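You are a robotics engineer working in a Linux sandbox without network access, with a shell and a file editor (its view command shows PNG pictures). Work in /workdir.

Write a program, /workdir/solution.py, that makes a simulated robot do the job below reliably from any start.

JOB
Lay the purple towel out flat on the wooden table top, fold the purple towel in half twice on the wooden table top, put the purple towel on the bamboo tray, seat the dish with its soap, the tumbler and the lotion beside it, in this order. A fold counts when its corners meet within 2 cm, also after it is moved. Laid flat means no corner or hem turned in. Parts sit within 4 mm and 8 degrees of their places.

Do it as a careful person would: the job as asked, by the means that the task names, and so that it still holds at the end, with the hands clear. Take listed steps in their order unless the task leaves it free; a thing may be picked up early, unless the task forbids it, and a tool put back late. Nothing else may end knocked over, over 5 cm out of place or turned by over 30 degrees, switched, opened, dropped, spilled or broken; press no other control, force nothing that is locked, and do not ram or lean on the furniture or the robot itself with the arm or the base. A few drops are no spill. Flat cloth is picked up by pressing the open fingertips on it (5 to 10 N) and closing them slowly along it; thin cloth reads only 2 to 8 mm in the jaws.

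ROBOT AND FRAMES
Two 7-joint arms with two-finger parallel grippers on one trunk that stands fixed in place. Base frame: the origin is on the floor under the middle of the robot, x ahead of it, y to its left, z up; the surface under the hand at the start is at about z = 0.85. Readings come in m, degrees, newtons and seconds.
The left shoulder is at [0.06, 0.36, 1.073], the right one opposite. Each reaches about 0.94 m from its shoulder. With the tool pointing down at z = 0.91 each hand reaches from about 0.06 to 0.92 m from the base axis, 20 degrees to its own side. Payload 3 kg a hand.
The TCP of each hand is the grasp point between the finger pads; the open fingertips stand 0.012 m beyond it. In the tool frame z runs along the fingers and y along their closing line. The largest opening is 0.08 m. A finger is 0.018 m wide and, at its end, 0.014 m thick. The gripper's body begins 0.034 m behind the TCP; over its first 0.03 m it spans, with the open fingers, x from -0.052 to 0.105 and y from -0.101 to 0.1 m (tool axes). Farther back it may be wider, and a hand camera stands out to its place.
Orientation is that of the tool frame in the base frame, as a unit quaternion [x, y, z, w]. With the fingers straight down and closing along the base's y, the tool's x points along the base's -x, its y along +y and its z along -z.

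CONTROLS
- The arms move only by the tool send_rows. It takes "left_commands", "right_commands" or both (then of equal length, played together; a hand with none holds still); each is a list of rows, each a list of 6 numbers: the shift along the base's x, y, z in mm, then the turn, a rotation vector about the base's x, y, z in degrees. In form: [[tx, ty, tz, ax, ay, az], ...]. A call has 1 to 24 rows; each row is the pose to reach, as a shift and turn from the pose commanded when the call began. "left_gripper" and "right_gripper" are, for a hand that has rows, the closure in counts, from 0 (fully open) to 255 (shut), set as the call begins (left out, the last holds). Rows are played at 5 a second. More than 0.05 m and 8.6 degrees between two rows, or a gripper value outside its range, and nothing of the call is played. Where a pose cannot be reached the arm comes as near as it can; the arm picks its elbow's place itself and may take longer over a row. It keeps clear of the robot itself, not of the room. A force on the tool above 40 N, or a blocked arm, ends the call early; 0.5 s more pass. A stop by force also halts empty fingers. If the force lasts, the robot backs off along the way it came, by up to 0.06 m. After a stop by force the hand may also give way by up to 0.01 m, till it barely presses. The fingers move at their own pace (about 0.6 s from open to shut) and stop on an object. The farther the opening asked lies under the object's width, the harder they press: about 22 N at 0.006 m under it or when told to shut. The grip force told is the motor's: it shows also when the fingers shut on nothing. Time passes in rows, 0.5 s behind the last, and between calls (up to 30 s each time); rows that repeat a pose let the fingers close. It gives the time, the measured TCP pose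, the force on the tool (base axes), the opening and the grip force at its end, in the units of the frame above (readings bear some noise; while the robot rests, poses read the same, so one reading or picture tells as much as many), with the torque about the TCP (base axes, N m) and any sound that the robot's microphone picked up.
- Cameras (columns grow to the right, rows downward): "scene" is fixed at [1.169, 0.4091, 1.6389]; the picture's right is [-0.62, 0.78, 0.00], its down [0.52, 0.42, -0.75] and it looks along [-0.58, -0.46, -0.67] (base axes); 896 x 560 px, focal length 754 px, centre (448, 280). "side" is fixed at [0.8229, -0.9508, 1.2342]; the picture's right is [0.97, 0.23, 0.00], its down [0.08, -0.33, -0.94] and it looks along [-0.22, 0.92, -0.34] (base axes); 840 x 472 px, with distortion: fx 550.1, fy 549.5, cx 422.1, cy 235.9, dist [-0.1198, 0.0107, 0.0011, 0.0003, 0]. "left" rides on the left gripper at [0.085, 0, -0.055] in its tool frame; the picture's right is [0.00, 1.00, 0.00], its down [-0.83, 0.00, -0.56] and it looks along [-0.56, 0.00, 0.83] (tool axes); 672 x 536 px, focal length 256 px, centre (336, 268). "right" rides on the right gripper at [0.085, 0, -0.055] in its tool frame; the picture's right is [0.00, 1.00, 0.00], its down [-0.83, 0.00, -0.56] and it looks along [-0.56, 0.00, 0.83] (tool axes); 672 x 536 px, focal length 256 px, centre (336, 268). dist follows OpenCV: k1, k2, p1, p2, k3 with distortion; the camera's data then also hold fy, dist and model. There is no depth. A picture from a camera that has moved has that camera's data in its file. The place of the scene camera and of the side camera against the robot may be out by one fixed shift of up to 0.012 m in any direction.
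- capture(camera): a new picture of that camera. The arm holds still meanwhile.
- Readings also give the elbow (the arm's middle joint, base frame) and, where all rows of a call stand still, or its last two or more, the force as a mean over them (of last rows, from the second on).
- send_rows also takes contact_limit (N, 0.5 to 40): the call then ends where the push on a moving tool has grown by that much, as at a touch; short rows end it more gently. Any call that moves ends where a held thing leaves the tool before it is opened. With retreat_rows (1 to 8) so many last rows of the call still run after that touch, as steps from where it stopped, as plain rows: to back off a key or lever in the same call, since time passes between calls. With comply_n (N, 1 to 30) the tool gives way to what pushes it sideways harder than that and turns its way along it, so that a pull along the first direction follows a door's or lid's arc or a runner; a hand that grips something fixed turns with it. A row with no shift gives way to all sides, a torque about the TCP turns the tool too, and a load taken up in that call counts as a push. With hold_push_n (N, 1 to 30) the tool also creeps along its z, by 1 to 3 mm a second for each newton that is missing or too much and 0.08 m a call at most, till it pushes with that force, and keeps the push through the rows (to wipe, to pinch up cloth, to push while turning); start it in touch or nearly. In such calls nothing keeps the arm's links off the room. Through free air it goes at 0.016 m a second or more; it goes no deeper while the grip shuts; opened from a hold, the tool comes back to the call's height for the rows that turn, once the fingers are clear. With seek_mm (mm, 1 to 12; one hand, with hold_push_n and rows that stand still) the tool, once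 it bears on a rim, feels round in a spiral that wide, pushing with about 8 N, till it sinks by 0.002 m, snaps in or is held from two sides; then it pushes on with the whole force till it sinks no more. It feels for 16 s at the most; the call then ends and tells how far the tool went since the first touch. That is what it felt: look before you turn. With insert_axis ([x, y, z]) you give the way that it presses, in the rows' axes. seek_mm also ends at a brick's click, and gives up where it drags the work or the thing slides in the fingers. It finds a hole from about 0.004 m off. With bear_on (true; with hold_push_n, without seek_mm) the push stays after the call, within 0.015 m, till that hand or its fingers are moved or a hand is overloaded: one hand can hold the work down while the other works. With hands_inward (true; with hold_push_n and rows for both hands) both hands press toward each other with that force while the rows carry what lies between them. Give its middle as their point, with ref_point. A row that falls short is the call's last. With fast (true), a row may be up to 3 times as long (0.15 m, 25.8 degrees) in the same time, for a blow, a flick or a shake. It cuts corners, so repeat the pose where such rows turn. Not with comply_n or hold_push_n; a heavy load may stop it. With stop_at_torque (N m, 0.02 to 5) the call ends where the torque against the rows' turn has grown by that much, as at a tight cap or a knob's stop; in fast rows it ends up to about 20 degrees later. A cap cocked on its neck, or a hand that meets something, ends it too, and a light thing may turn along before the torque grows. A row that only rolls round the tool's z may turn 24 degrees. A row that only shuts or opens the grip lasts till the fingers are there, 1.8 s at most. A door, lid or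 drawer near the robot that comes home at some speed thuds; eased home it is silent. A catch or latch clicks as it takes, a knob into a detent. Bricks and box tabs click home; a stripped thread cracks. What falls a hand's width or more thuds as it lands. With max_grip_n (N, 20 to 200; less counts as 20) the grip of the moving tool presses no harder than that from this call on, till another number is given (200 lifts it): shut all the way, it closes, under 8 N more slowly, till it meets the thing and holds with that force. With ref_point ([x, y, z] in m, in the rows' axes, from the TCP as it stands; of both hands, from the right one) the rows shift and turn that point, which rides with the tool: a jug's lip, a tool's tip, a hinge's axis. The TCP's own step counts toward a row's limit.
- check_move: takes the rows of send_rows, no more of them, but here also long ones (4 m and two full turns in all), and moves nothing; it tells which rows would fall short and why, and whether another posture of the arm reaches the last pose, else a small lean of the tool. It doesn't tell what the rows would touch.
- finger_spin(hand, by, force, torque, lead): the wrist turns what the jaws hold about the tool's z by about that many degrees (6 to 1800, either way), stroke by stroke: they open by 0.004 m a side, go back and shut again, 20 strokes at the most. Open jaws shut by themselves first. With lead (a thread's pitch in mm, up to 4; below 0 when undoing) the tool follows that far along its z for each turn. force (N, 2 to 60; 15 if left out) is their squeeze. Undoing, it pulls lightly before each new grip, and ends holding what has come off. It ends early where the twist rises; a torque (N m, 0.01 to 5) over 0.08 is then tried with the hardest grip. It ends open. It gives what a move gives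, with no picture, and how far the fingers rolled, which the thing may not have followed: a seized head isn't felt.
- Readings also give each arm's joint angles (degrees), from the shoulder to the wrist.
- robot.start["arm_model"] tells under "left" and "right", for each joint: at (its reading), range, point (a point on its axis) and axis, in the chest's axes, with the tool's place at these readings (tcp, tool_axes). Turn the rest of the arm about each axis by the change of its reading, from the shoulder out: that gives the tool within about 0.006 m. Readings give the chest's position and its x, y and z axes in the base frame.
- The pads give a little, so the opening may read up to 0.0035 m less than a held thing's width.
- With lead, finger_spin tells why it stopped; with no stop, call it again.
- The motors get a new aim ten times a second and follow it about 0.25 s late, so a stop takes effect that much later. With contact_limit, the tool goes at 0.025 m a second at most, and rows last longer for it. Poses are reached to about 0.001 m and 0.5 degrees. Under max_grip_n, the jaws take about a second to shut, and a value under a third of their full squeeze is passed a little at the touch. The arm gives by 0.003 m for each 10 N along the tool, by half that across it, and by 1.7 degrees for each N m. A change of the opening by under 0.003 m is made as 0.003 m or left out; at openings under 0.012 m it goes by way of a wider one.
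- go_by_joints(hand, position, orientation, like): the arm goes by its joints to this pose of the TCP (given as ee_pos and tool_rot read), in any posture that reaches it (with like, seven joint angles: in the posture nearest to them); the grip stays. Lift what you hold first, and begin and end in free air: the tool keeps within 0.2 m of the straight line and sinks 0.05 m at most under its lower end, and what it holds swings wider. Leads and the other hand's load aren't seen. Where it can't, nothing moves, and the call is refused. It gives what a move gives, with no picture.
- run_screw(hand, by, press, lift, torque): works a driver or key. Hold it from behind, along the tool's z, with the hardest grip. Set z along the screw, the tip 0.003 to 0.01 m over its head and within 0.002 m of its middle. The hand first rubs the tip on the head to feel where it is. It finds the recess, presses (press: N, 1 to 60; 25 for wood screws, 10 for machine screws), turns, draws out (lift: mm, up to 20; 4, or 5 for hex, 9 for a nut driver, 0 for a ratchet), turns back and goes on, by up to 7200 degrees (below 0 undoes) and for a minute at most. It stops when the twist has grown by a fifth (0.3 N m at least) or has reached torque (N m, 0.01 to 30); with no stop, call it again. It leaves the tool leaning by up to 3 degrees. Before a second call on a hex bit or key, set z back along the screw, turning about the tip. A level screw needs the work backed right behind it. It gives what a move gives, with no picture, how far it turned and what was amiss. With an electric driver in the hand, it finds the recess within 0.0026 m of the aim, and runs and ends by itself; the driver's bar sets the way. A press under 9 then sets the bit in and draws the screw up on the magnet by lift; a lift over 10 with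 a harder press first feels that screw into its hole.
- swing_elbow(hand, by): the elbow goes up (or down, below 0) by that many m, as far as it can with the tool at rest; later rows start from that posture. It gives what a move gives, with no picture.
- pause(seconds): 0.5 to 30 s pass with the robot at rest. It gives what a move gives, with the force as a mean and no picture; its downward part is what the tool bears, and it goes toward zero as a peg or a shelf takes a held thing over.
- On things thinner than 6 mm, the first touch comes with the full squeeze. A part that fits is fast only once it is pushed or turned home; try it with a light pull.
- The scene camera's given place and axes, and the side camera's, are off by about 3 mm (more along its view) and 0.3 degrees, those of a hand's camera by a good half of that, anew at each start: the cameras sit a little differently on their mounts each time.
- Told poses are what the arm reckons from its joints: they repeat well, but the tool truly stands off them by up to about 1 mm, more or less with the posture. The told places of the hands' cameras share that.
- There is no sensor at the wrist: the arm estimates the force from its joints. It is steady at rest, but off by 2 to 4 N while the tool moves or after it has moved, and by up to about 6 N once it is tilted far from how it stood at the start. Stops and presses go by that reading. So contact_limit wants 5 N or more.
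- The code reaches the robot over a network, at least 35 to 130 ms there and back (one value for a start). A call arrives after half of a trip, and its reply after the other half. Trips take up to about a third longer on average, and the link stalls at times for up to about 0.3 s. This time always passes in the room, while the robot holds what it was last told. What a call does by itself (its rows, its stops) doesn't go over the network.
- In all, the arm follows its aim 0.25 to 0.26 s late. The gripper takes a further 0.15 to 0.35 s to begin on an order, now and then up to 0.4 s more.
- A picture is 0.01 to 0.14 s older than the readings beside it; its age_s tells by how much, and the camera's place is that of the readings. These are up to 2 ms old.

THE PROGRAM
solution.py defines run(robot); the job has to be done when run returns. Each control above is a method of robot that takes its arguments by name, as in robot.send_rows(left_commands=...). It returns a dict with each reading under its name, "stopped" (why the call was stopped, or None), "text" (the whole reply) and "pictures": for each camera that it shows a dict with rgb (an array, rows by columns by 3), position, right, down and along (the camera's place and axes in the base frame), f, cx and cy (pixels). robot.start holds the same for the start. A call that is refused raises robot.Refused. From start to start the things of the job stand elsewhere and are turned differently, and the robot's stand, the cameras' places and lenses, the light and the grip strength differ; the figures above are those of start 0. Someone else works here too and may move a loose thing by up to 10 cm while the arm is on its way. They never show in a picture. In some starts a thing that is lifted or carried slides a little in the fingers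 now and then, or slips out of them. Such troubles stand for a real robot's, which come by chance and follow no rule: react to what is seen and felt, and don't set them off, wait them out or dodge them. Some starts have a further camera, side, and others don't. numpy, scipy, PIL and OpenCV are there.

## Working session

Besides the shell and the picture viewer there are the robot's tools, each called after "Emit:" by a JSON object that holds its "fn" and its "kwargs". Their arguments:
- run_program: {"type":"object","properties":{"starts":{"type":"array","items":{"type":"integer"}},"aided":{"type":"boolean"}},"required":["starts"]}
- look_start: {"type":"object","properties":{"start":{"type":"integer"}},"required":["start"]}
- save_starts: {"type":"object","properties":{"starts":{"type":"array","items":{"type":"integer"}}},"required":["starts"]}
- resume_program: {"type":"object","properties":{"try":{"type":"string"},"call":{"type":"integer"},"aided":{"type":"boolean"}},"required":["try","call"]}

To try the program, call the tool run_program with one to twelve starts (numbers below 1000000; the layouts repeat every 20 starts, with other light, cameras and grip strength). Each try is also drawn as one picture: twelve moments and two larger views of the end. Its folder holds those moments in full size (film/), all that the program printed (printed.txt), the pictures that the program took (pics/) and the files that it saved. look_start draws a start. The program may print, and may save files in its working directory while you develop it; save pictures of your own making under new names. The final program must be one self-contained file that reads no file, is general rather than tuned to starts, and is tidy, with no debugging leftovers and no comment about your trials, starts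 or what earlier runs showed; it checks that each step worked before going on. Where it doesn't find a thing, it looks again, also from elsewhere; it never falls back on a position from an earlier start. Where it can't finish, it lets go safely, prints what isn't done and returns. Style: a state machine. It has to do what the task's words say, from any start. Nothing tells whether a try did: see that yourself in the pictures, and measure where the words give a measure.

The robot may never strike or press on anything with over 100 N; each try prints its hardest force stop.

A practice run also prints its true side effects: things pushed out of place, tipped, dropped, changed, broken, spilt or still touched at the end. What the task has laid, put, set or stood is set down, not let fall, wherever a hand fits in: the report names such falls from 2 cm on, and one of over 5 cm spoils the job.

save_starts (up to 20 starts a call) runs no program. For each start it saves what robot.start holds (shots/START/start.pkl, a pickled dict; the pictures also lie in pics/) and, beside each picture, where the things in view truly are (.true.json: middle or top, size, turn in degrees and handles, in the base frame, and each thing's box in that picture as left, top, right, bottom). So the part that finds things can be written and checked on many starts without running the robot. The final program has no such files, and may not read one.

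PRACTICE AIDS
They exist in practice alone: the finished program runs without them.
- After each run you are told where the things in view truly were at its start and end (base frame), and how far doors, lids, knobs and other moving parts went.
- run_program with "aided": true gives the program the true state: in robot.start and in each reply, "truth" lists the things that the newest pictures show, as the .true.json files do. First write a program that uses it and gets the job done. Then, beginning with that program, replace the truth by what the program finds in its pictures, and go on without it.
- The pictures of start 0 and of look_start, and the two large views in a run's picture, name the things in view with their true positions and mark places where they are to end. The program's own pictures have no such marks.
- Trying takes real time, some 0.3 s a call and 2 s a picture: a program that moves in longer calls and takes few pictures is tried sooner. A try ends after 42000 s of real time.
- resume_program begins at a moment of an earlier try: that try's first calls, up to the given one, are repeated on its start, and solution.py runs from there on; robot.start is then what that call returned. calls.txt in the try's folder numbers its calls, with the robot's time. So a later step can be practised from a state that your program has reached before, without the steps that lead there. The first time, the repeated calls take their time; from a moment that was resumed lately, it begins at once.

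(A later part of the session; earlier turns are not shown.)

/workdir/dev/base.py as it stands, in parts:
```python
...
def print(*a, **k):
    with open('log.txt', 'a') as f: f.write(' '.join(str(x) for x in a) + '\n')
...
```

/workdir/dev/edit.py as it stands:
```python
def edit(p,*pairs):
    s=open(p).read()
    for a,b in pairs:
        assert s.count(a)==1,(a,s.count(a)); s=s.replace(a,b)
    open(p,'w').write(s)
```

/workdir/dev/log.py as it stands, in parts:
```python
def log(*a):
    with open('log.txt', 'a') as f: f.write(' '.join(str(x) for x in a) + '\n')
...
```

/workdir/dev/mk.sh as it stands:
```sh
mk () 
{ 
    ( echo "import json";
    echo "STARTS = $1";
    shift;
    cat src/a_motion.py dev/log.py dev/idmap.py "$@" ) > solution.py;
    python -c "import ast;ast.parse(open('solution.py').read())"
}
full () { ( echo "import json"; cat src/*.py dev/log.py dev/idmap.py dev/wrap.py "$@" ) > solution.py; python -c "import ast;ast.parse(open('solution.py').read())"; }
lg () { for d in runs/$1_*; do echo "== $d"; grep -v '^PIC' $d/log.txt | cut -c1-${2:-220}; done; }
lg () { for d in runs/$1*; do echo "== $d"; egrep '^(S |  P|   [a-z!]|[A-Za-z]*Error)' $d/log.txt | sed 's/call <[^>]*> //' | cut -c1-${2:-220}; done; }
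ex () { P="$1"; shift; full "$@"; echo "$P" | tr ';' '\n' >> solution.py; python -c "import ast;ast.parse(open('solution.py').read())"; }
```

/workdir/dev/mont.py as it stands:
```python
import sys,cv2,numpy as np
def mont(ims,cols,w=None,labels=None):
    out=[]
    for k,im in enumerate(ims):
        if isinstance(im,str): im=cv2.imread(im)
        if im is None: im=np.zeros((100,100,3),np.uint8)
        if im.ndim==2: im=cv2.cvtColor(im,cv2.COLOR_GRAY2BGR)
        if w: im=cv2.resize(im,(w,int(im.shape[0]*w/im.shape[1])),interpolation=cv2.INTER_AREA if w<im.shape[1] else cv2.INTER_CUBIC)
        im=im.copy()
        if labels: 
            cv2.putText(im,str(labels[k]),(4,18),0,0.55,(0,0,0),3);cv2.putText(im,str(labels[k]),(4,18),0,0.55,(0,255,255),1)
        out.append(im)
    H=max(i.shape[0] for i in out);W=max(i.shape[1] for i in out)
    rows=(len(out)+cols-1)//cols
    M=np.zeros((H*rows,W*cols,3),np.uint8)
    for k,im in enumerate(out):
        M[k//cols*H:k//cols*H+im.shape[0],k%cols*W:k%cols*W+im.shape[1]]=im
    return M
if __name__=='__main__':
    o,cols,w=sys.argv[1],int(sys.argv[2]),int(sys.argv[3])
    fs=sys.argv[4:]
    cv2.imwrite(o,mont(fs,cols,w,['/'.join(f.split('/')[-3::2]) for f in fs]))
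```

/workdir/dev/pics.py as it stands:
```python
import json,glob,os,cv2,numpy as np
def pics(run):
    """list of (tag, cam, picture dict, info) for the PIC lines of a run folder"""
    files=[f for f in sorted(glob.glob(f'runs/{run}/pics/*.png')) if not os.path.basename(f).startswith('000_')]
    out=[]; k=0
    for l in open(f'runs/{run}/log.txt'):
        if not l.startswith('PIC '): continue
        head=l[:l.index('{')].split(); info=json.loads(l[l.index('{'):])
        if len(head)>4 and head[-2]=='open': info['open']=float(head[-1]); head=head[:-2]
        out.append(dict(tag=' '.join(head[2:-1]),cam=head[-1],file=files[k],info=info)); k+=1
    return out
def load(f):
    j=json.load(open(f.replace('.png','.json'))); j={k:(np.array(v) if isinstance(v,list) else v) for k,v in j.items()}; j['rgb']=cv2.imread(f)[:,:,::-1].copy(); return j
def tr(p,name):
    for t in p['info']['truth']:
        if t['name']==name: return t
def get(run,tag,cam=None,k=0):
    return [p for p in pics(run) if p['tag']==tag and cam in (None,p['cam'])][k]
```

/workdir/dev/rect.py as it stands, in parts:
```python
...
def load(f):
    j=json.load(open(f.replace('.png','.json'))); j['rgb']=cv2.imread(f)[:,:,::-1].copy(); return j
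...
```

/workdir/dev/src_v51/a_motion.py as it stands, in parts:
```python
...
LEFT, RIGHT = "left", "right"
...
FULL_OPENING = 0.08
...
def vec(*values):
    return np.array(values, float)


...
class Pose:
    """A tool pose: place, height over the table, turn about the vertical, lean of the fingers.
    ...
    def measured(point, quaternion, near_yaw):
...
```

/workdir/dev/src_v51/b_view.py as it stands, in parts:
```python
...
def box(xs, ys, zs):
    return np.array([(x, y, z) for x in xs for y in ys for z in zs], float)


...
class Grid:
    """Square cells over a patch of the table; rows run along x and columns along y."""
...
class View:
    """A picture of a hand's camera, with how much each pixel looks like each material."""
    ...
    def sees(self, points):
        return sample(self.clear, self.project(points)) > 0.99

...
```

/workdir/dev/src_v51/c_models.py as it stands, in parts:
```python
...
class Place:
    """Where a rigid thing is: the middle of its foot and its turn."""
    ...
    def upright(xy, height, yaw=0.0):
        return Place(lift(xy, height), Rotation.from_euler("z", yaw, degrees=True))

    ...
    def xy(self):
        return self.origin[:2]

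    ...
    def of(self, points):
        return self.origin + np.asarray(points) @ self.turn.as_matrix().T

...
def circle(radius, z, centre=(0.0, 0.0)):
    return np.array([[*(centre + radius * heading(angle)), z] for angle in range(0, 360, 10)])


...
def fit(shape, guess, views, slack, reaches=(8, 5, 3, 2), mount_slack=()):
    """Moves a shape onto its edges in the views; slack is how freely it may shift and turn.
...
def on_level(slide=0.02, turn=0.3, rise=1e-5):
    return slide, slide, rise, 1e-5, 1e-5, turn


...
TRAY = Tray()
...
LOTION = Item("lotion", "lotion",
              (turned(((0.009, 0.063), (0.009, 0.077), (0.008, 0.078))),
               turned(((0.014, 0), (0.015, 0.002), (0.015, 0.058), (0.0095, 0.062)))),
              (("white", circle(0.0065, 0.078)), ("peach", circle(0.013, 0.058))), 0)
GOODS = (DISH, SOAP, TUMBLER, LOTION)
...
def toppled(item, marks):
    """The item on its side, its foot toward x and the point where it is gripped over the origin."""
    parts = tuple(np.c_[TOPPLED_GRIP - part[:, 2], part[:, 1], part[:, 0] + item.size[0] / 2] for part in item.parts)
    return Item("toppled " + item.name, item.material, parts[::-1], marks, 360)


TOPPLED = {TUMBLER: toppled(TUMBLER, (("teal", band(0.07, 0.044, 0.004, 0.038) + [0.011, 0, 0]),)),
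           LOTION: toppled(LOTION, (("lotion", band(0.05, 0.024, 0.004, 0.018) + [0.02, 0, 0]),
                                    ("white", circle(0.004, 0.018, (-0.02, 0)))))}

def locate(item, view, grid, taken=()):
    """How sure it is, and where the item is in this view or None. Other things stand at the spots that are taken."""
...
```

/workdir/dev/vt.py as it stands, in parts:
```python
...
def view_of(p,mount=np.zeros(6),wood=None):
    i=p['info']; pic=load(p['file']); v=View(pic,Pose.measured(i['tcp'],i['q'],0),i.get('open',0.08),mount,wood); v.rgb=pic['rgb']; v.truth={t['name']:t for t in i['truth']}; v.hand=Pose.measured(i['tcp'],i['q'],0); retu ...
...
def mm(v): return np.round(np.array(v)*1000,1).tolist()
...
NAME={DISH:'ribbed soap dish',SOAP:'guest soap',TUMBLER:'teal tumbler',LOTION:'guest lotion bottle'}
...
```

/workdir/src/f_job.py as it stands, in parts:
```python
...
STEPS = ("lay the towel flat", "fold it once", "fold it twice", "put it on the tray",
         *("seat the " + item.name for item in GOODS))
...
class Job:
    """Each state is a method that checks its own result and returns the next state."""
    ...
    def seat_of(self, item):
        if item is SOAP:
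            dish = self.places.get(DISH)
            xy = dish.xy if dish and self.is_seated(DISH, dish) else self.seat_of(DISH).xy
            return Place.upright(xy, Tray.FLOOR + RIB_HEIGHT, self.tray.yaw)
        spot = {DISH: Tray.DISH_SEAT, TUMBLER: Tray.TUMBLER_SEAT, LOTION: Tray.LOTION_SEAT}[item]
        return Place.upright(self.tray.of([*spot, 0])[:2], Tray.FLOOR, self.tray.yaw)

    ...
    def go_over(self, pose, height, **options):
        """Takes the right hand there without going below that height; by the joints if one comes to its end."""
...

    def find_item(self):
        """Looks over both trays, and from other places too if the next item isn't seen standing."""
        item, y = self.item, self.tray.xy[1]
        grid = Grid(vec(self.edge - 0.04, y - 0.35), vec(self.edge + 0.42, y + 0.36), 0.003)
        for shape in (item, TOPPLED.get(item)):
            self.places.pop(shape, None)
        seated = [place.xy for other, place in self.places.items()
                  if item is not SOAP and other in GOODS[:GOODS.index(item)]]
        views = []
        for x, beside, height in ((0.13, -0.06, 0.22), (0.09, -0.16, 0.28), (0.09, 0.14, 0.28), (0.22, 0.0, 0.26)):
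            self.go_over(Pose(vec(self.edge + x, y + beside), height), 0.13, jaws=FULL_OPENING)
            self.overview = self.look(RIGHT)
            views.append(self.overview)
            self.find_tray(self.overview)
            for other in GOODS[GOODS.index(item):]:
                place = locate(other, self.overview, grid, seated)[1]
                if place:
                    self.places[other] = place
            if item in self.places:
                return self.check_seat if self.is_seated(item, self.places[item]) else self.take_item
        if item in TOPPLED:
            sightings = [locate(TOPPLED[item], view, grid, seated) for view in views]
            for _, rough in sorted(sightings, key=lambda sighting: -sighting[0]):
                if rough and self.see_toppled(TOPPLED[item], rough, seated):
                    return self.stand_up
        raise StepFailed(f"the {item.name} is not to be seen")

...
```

View /tmp/s.png

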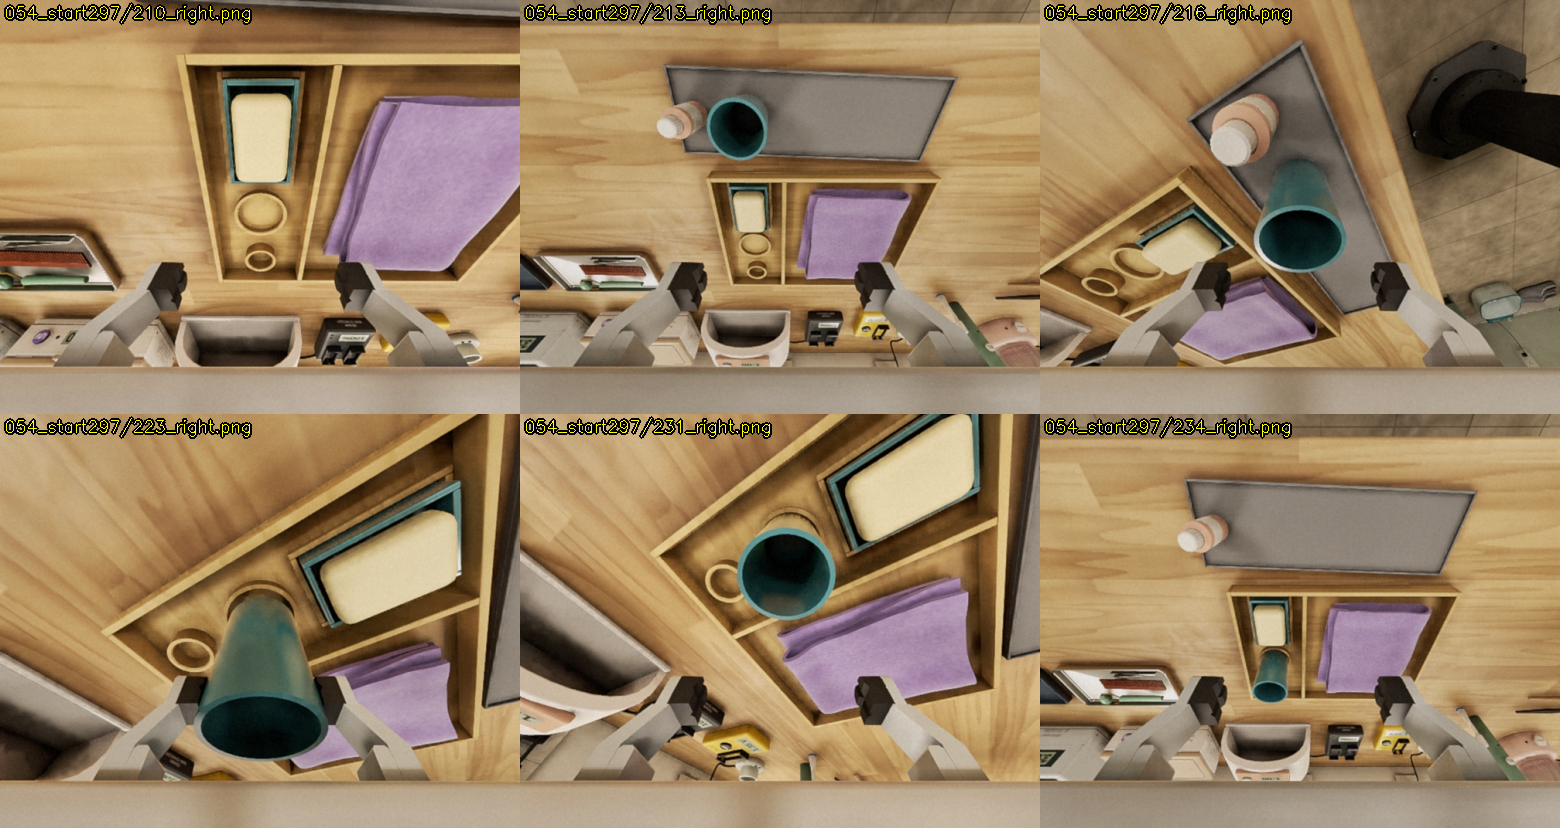

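```bash
cd /workdir && P=runs/054_start297/pics; python dev/mont.py /tmp/s.png 3 520 $P/248_right.png $P/251_right.png $P/254_right.png $P/257_right.png $P/260_right.png $P/264_right.png; for k in 248 251 254 257 260 264; do cut -c1-60 $P/${k}_right.json; echo; done
```

```text
{"position": [0.5695, -0.3795, 1.1247], "right": [-0.0058, 1

{"position": [0.5294, -0.4782, 1.1854], "right": [0.0009, 1.

{"position": [0.5295, -0.1771, 1.1847], "right": [0.001, 1.0

{"position": [0.6594, -0.3198, 1.1651], "right": [-0.0043, 1

{"position": [0.7778, -0.6329, 0.9954], "right": [0.1851, 0.

{"position": [0.8647, -0.7259, 1.0094], "right": [-0.9433, -
```

View /tmp/s.png

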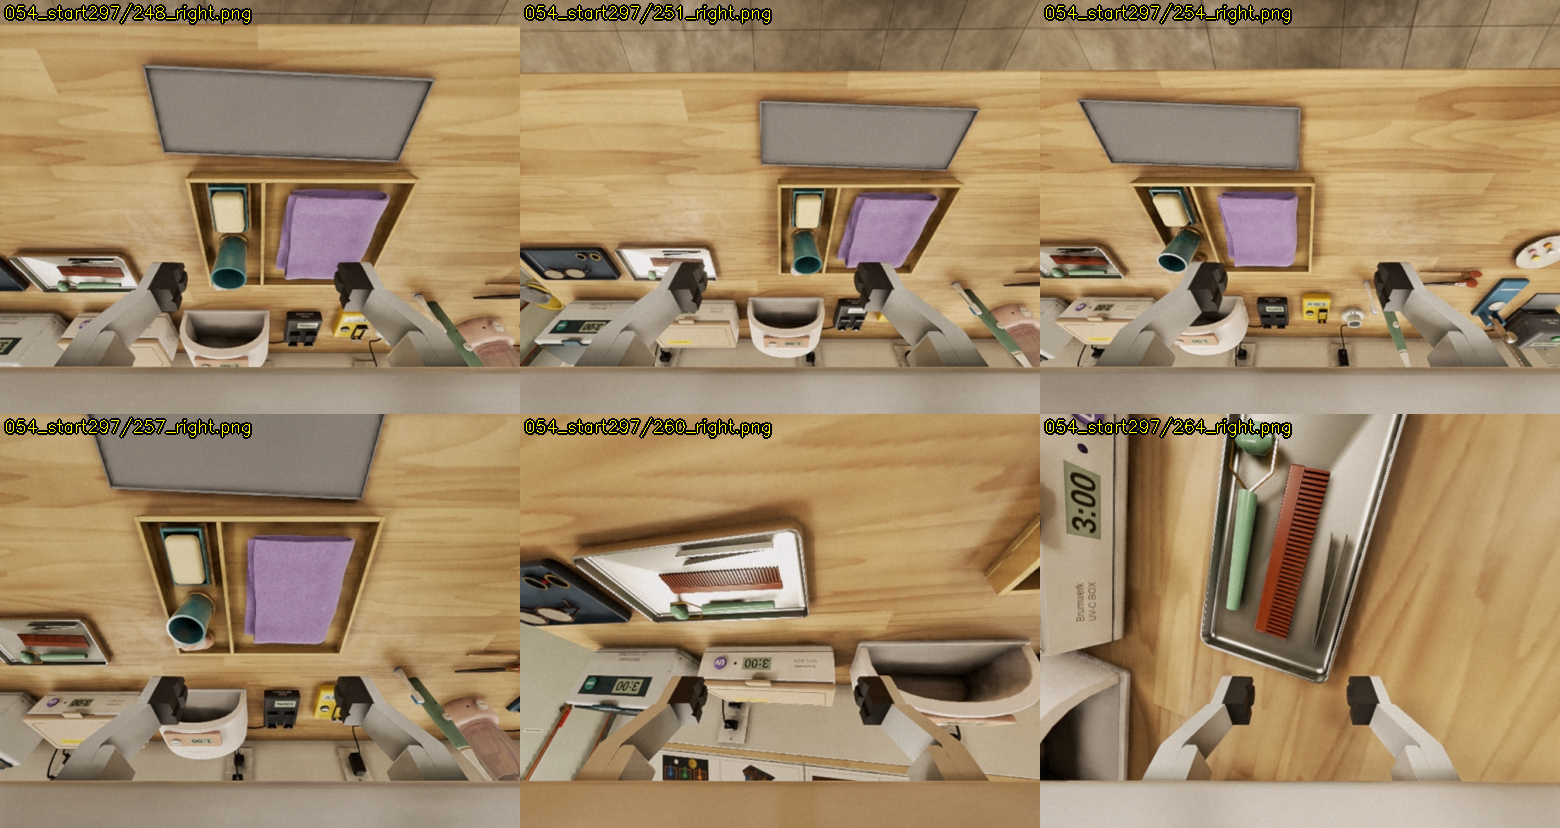

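```bash
cd /workdir && cat >> dev/vt.py <<'E'
def file_view(f,mount=np.zeros(6),wood=None,opening=0.08):
    pic=load(f); A=np.array([pic['right'],pic['down'],pic['along']]); T=np.array([[0,1,0],[-.8266,0,-.5628],[-.5628,0,.8266]])
    R=Rotation.from_matrix(A.T@T); tcp=pic['position']-R.apply([.085,0,-.055]); pose=Pose.measured(tcp,R.as_quat(),0)
    v=View(pic,pose,opening,mount,wood); v.rgb=pic['rgb']; v.hand=pose; return v
E
cat > dev/t_lot.py <<'E'
import sys; sys.path.insert(0,'/workdir/dev')
from vt import *
import os
from multiprocessing import Pool
OLD=TOPPLED[LOTION]
def with_peach(pts): return toppled(LOTION,(*OLD.marks[:2],('peach',pts)))
VAR=[OLD,with_peach(box((-.008,-.005),(-.006,0,.006),(.027,))),with_peach(box((-.007,-.004,.046,.048),(-.006,0,.006),(.028,)))]
def one(run):
    P=pics(run); v0=view_of(P[0]); out=[]; seen=set()
    for p in P:
        t=tr(p,NAME[LOTION])
        if p['tag'] not in('find_item','stand_up') or not t or t['tilt']<60: continue
        key=(tuple(np.round(p['info']['tcp'],2)),tuple(t['centre']))
        if key in seen: continue
        seen.add(key); v=view_of(p,np.array(p['info']['mount']),wood=v0.wood); c=vec(*t['centre'][:2])
        if not v.sees(np.array([t['centre']]))[0]: continue
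        r=''
        for sh in VAR:
            s,pl=locate(sh,v,Grid(c-.1,c+.1,.003))
            r+=' | %.2f %3.0f'%(s,1000*np.linalg.norm(pl.of([.011,0,.015])-t['centre'])) if pl else ' |    -    '
        out.append('%s %s h %.2f d %.2f %s'%(run,p['file'][-13:-10],v.hand.height,np.linalg.norm(v.hand.xy-c),r))
    return out
runs=[d for d in sorted(os.listdir('runs')) if d[:3] in('048','049','050')]
for l in sum(Pool(8).map(one,runs),[]): print(l)
D='runs/054_start297/pics/%03d_right.png'; v0=file_view(D%3)
V=[file_view(D%k,wood=v0.wood) for k in (3,8,12)]
tray,met,mount=fit(TRAY,Place.upright((.815,-.32),0),V,on_level(),(6,4,3,2),[.002]*3+[.003]*3); print(tray.xy,met,np.round(mount,5).tolist())
for k in (248,251,254,257,260):
    v=file_view(D%k,mount,v0.wood); print(k,[('%.2f'%s,pl and mm(pl.xy)) for s,pl in (locate(sh,v,Grid(vec(.485,-.67),vec(.945,.04),.003),[vec(.747,-.428),vec(.834,-.428)]) for sh in VAR)])
E
python dev/t_lot.py; grep -h '^S turn_strip' runs/0{33,36,41,52}_*/log.txt | sed 's/.*sides \[[^]]*\] J //' | sort -t, -k3 -n | cut -d']' -f1 | tr '\n' ' '
```

```text
048_start0 030 h 0.22 d 0.19  | 0.81   3 | 0.81   3 | 0.79   3
048_start0 033 h 0.28 d 0.08  | 0.92   5 | 0.92   5 | 0.88   4
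048_start0 037 h 0.28 d 0.38  |    -     |    -     |    -    
048_start0 044 h 0.13 d 0.02  | 0.59   6 | 0.40   6 | 0.48   6
048_start0 047 h 0.06 d 0.01  | 0.67   2 | 0.66   2 | 0.66   2
048_start0 067 h 0.28 d 0.13  | 0.74   1 | 0.74   1 | 0.74   1
048_start0 070 h 0.26 d 0.28  |    -     |    -     |    -    
048_start0 074 h 0.13 d 0.04  | 0.71   2 | 0.71   2 | 0.70   2
048_start0 077 h 0.07 d 0.01  | 0.46   2 | 0.32   2 | 0.35   2
048_start0 100 h 0.13 d 0.04  | 0.69   2 | 0.69   2 | 0.69   2
048_start2 031 h 0.22 d 0.14  | 0.86   3 | 0.79   3 | 0.81   3
048_start2 034 h 0.28 d 0.23  | 0.54   5 | 0.51   5 | 0.52   5
048_start2 038 h 0.28 d 0.23  | 0.66   6 | 0.66   6 | 0.59   6
048_start2 041 h 0.26 d 0.04  | 0.94   2 | 0.94   2 | 0.94   2
048_start2 045 h 0.13 d 0.02  | 0.67   3 | 0.38   7 | 0.50   7
048_start2 050 h 0.07 d 0.01  | 0.69   5 | 0.78   1 | 0.79   1
048_start2 065 h 0.22 d 0.32  | 0.59   6 | 0.56   6 | 0.40   6
048_start2 068 h 0.28 d 0.42  |    -     | 0.42   7 |    -    
048_start2 072 h 0.28 d 0.13  | 0.81   5 | 0.80   5 | 0.81   5
048_start2 075 h 0.26 d 0.28  | 0.75   6 | 0.75   6 | 0.57   6
048_start2 079 h 0.13 d 0.05  | 0.78   4 | 0.73   4 | 0.70   4
048_start2 082 h 0.07 d 0.01  | 0.69   2 | 0.59   2 | 0.65   2
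049_start10 116 h 0.22 d 0.41  | 0.31  34 | 0.43   5 | 0.49  11
049_start10 119 h 0.28 d 0.47  | 0.50   8 | 0.44   7 | 0.41   8
049_start10 123 h 0.28 d 0.46  | 0.39 108 | 0.52   7 | 0.48   7
049_start10 126 h 0.26 d 0.31  | 0.59   8 | 0.58   8 | 0.56   8
049_start10 130 h 0.13 d 0.40  | 0.41  10 | 0.34   3 |    -    
049_start10 133 h 0.13 d 0.41  | 0.34   4 | 0.45   7 |    -    
049_start10 172 h 0.26 d 0.31  | 0.31 111 | 0.58   7 | 0.55   7
049_start10 212 h 0.28 d 0.46  | 0.35  69 | 0.52   7 | 0.54   7
049_start10 228 h 0.22 d 0.41  |    -     | 0.39   4 | 0.45   8
049_start2 115 h 0.22 d 0.13  | 0.84   2 | 0.83   2 | 0.74   2
049_start2 118 h 0.28 d 0.02  | 0.92   2 | 0.90   2 | 0.88   2
049_start2 122 h 0.28 d 0.32  | 0.72   2 | 0.70   3 | 0.51   3
049_start2 125 h 0.26 d 0.23  | 0.62   2 | 0.62   3 | 0.51   3
049_start2 129 h 0.13 d 0.02  | 0.57   5 |    -     | 0.42   5
049_start2 134 h 0.07 d 0.01  | 0.74   1 | 0.74   1 | 0.61   1
049_start2 147 h 0.22 d 0.32  | 0.56   6 | 0.55   6 | 0.39   6
049_start2 150 h 0.28 d 0.42  | 0.50   8 | 0.49   8 | 0.35   8
049_start2 154 h 0.28 d 0.13  | 0.83   4 | 0.82   4 | 0.83   4
049_start2 157 h 0.26 d 0.28  | 0.73   6 | 0.73   6 | 0.52   6
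049_start2 161 h 0.13 d 0.04  | 0.79   5 | 0.73   5 | 0.69   5
049_start2 164 h 0.07 d 0.01  | 0.67   2 | 0.63   2 | 0.64   2
049_start6 139 h 0.22 d 0.15  | 0.82   3 | 0.81   3 | 0.72   3
049_start6 142 h 0.28 d 0.05  | 0.85   2 | 0.79   2 | 0.68   2
049_start6 145 h 0.28 d 0.33  | 0.69   3 | 0.67   3 | 0.47   3
049_start6 152 h 0.13 d 0.02  | 0.82   2 | 0.49   2 | 0.52   2
049_start6 155 h 0.07 d 0.01  | 0.66   1 |    -     | 0.60   1
049_start6 167 h 0.22 d 0.32  | 0.52   6 | 0.53   6 | 0.37   7
049_start6 170 h 0.28 d 0.42  | 0.52   7 | 0.52   7 | 0.37   7
049_start6 174 h 0.28 d 0.13  | 0.81   6 | 0.79   5 | 0.71   6
049_start6 177 h 0.26 d 0.28  | 0.75   6 | 0.75   6 | 0.65   6
049_start6 181 h 0.13 d 0.04  | 0.81   5 | 0.76   5 | 0.68   5
049_start6 184 h 0.07 d 0.02  | 0.71   2 | 0.70   2 | 0.69   2
049_start6 216 h 0.22 d 0.27  | 0.58   3 | 0.57   4 | 0.47   4
049_start6 219 h 0.28 d 0.38  | 0.56   5 | 0.55   5 | 0.49   5
049_start6 222 h 0.28 d 0.11  | 0.80   6 | 0.79   6 | 0.80   6
049_start6 225 h 0.26 d 0.22  | 0.80   4 | 0.80   4 | 0.78   4
049_start6 229 h 0.13 d 0.04  | 0.80   4 | 0.77   4 | 0.72   4
049_start6 233 h 0.07 d 0.01  | 0.50   7 | 0.59   2 | 0.58   2
049_start6 244 h 0.22 d 0.32  |    -     |    -     |    -    
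049_start6 247 h 0.28 d 0.42  | 0.32   8 | 0.41  10 |    -    
049_start6 250 h 0.28 d 0.13  | 0.82   5 | 0.77   5 | 0.78   5
049_start6 254 h 0.26 d 0.28  | 0.74   5 | 0.74   5 | 0.64   5
049_start6 257 h 0.13 d 0.04  | 0.80   4 | 0.77   4 | 0.71   4
049_start6 260 h 0.07 d 0.01  | 0.64   2 | 0.63   2 | 0.61   2
[ 0.8152627  -0.31873172] 0.8917525773195877 [-0.0004, -0.00055, -0.00267, 0.00101, 0.00184, -0.00072]
248 [('0.41', [910.1, -658.1]), ('0.30', None), ('0.30', None)]
251 [('0.30', None), ('0.30', None), ('0.30', None)]
254 [('0.30', None), ('0.30', None), ('0.30', None)]
257 [('0.32', [941.2, -661.9]), ('0.30', None), ('0.30', None)]
260 [('0.30', None), ('0.30', None), ('0.30', None)]
[124, -45, -87, 121, -48, 71, -32 [125, -45, -87, 120, -48, 71, -31 [125, -46, -87, 120, -49, 72, -30 [124, -45, -86, 121, -48, 71, -31 [124, -46, -86, 121, -49, 72, -30 [124, -46, -86, 121, -49, 72, -31 [114, -41, -84, 125, -45, 68, -37 [114, -42, -84, 125, -45, 69, -37 [114, -42, -84, 125, -46, 68, -37 [114, -42, -83, 125, -46, 69, -37 [73, -8, -44, 133, -7, 53, -57 [67, 4, -30, 122, 3, 55, -55 [65, 4, -28, 122, 2, 55, -54 [64, 4, -27, 122, 2, 54, -54 [22, 25, 10, 92, -4, 64, -58 [-7, -12, 24, 140, 6, 52, -77 [-7, -13, 24, 140, 7, 52, -78 [-7, -13, 24, 140, 7, 53, -78 [-5, -10, 28, 137, 7, 52, -72 [-9, -11, 32, 137, 7, 52, -72 [-25, -9, 52, 133, 10, 53, -69 [-27, -10, 54, 133, 10, 53, -69 [-16, 39, 60, 91, -36, 70, -40 [-17, 41, 62, 90, -37, 72, -39 [-25, 37, 63, 97, -35, 69, -43 [-26, 37, 64, 98, -36, 69, -42 [-35, 34, 73, 108, -36, 66, -38 [-36, 36, 75, 108, -38, 67, -38 [-54, 38, 78, 109, -41, 68, -50 [-54, 41, 80, 109, -44, 70, -49 [-44, 29, 82, 118, -33, 62, -37 [-45, 30, 83, 117, -34, 63, -36 [-56, 34, 84, 117, -38, 65, -45 [-65, 32, 87, 120, -36, 63, -51 [-65, 34, 88, 120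, -38, 64, -50 
```

```bash
cd /workdir && python - <<'E'
import sys; sys.path.insert(0,'dev')
from edit import edit
edit('src/c_models.py',("""                                    ("white", circle(0.004, 0.018, (-0.02, 0)))))}""",
"""                                    ("white", circle(0.004, 0.018, (-0.02, 0))),
                                    ("peach", box((-0.007, -0.004, 0.046, 0.048), (-0.006, 0, 0.006), (0.028,)))))}"""))
edit('src/f_job.py',("""    def find_item(self):
""",'''    def lookouts(self):
        """The poses from which the goods are looked for; the last one sees behind the seated tumbler."""
        spots = ((0.13, -0.06, 0.22), (0.09, -0.16, 0.28), (0.09, 0.14, 0.28), (0.22, 0.0, 0.26))
        return [*(Pose(vec(self.edge + x, self.tray.xy[1] + beside), height) for x, beside, height in spots),
                Pose(self.seat_of(LOTION).xy + [-0.02, 0.05], 0.18, 90)]

    def find_item(self):
'''),
("""        for x, beside, height in ((0.13, -0.06, 0.22), (0.09, -0.16, 0.28), (0.09, 0.14, 0.28), (0.22, 0.0, 0.26)):
            self.go_over(Pose(vec(self.edge + x, y + beside), height), 0.13, jaws=FULL_OPENING)
""","""        for pose in self.lookouts():
            self.go_over(pose, 0.13, jaws=FULL_OPENING)
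"""))
E
cat > dev/t12.py <<'E'

def run(robot):
    job = Job(robot)
    job.edge = .525; job.tray = Place.upright((.8153, -.3187), 0, 0)
    job.mount[RIGHT] = vec(-0.0004, -0.00055, -0.00267, 0.00101, 0.00184, -0.00072)
    for it in GOODS[:3]: job.places[it] = job.seat_of(it)
    job.todo = STEPS[7:]
    try: job.run(job.find_item)
    except Exception: log(traceback.format_exc())
E
source dev/mk.sh; full dev/t12.py
```

```text
(no output)
```

Emit:
{"fn": "resume_program", "kwargs": {"try": "054_start297", "call": 209, "aided": true}}

```text
start 297: the program ran to its end; ended at 569 s after 209 calls; force stops 0; side effects: none; picture: runs/055_start297/film.png
truly, at the start (base frame, m): purple towel middle [0.706, 0.242, 0.862], its own corners [[0.727, 0.101, 0.853], [0.734, 0.098, 0.871], [0.737, 0.381, 0.878], [0.663, 0.386, 0.853]], 31% lying open; wooden table top top [0.935, -0.25, 0.85], turned -90.0 degrees; bamboo tray top [0.815, -0.267, 0.856], turned -90.0 degrees; ribbed soap dish middle [0.62, -0.235, 0.864], turned -2.0 degrees; guest soap middle [0.617, -0.339, 0.867], turned -57.0 degrees; teal tumbler middle [0.614, -0.421, 0.894], turned -92.0 degrees; guest lotion bottle middle [0.611, -0.487, 0.894], turned -92.0 degrees; guest goods tray middle [0.616, -0.347, 0.854], turned -92.0 degrees; bamboo guest tray middle [0.815, -0.32, 0.863], turned -90.0 degrees
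truly, at the end (base frame, m): purple towel middle [0.809, -0.265, 0.868], its own corners [[0.719, -0.336, 0.87], [0.718, -0.325, 0.878], [0.717, -0.329, 0.861], [0.723, -0.335, 0.864]], 27% lying open; wooden table top top [0.935, -0.25, 0.85], turned -90.0 degrees; bamboo tray top [0.815, -0.267, 0.856], turned -90.0 degrees; ribbed soap dish middle [0.747, -0.428, 0.865], turned -90.0 degrees; guest soap middle [0.748, -0.427, 0.877], turned -90.0 degrees; teal tumbler middle [0.833, -0.428, 0.895], turned -93.0 degrees; guest lotion bottle middle [0.886, -0.438, 0.896], turned -77.0 degrees; bamboo guest tray middle [0.815, -0.32, 0.863], turned -90.0 degrees; nail lamp start button middle [1.117, -0.501, 0.958], slid to -0.0 (shut 0.0, open 0.003); tablet dish middle [0.88, 0.385, 0.857], turned 90.0 degrees; nail lamp middle [1.15, -0.465, 0.903], turned -90.0 degrees; guest goods tray middle [0.616, -0.347, 0.854], turned -92.0 degrees; foundation brush middle [0.96, 0.207, 0.857], turned 87.0 degrees; battery charger middle [1.145, -0.265, 0.869], turned -90.0 degrees; powder brush middle [1.0, 0.207, 0.86], turned 94.0 degrees; water jug middle [0.867, 0.55, 0.915], turned 180.0 degrees
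truly, parts that move: nail lamp start button slides from 0 (shut) to 3 (open) mm: -0 at the start, -0 to -0 on the way, -0 at the end; tweezers leg turns from 6 (shut) to 0 (open) degrees: -0 at the start, -0 to -0 on the way, -0 at the end; battery tester button slides from 0 (shut) to 3 (open) mm: -0 at the start, -0 to -0 on the way, -0 at the end; toothbrush button slides from 0 (shut) to 3 (open) mm: -0 at the start, -0 to -0 on the way, -0 at the end; brush washer start button slides from 0 (shut) to 3 (open) mm: -0 at the start, -0 to -0 on the way, -0 at the end; uv sanitizer lid turns from 0 (shut) to 105 (open) degrees: -0 at the start, -0 to -0 on the way, -0 at the end; uv sanitizer start button slides from 0 (shut) to 3 (open) mm: -0 at the start, -0 to -0 on the way, -0 at the end
```

```bash
cd /workdir && cp dev/solution_v51.py solution.py; grep -v '^PIC' runs/055_start297/log.txt | sed 's/dish .*| lotion/lotion/' | cut -c1-200 | head -20; python - <<'E'
import sys; sys.path.insert(0,'/workdir/dev')
from vt import *
P=pics('055_start297'); print(len(P), tr(P[4],NAME[LOTION]))
im=cv2.imread(P[4]['file']); cv2.imwrite('/tmp/s.png',cv2.resize(im[60:400,130:560],None,fx=2,fy=2,interpolation=cv2.INTER_CUBIC))
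E
```

```text
S find_item FAIL t294-316 lotion [71.0, -118.0, 46.0] y-77 J [-40, 27, 56, 102, -25, 64, -66] [12, 54, -27, 51, 23, 66, -99]
  P find_item: the lotion is not to be seen
S find_item FAIL t320-339 lotion [71.0, -118.0, 46.0] y-77 J [-40, 27, 56, 102, -24, 65, -66] [12, 52, -26, 52, 22, 65, -99]
  P find_item: the lotion is not to be seen
S find_item FAIL t342-365 lotion [71.0, -118.0, 46.0] y-77 J [-41, 27, 57, 102, -25, 65, -66] [-3, 61, -35, 50, 36, 54, -33]
  P find_item: the lotion is not to be seen
S find_item FAIL t368-385 lotion [71.0, -118.0, 46.0] y-77 J [-40, 27, 56, 102, -24, 64, -66] [12, 52, -25, 52, 21, 65, -98]
  P find_item: the lotion is not to be seen
S find_item FAIL t389-408 lotion [71.0, -118.0, 46.0] y-77 J [-40, 27, 56, 102, -24, 65, -66] [9, 51, -19, 52, 17, 64, -97]
  P find_item: the lotion is not to be seen
S find_item FAIL t412-430 lotion [71.0, -118.0, 46.0] y-77 J [-39, 26, 55, 102, -24, 65, -66] [6, 51, -15, 52, 13, 65, -95]
  P find_item: the lotion is not to be seen
S find_item FAIL t433-451 lotion [71.0, -118.0, 46.0] y-77 J [-39, 26, 55, 102, -24, 64, -66] [5, 51, -12, 52, 11, 64, -95]
  P find_item: the lotion is not to be seen
S find_item FAIL t454-473 lotion [71.0, -118.0, 46.0] y-77 J [-40, 26, 56, 102, -24, 64, -66] [4, 50, -10, 53, 8, 63, -94]
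  P find_item: the lotion is not to be seen
S find_item FAIL t477-494 lotion [71.0, -118.0, 46.0] y-77 J [-40, 26, 55, 102, -24, 64, -66] [2, 50, -6, 53, 6, 63, -93]
  P find_item: the lotion is not to be seen
S find_item FAIL t498-518 lotion [71.0, -118.0, 46.0] y-77 J [-39, 26, 55, 102, -24, 64, -67] [1, 50, -4, 53, 3, 63, -92]
  P find_item: the lotion is not to be seen
61 {'name': 'guest lotion bottle', 'centre': [0.886, -0.438, 0.896], 'size': [0.03, 0.03, 0.078], 'yaw': -77.0, 'tilt': 42, 'foot_top_z': [0.853, 0.938]}
```

View /tmp/s.png

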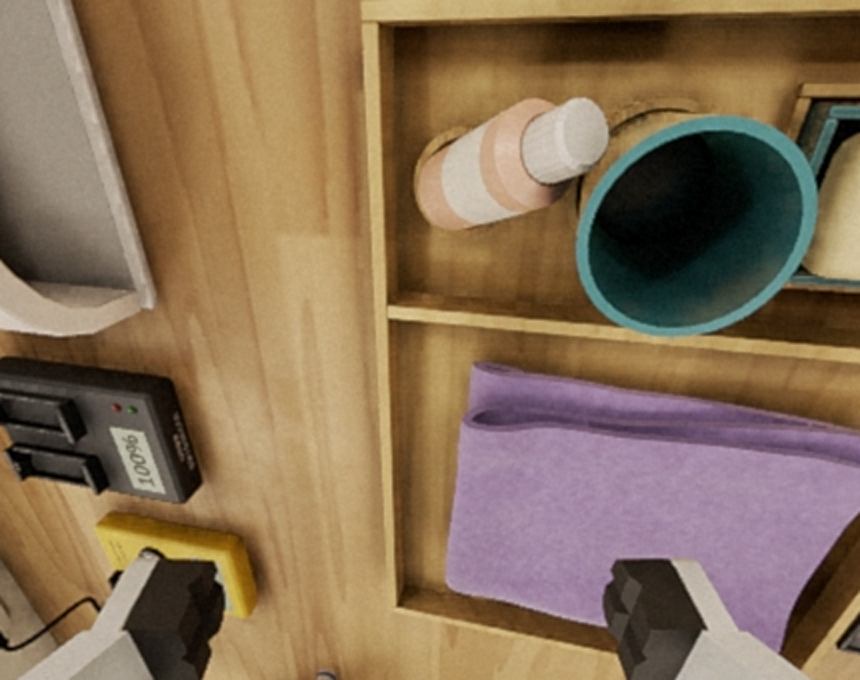

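```bash
cd /workdir && python - <<'E'
import sys; sys.path.insert(0,'/workdir/dev')
from vt import *
fs=sorted(glob.glob('runs/054_start294/pics/*_right.png'))[-11:-5]
cv2.imwrite('/tmp/s.png',mont(fs,3,440,[f[-13:] for f in fs]))
E
source dev/mk.sh; full dev/t9.py; echo "T.update({1: (LOTION, 1.0, 0), 5: (LOTION, .96, 0)})" >> solution.py
```

```text
(no output)
```

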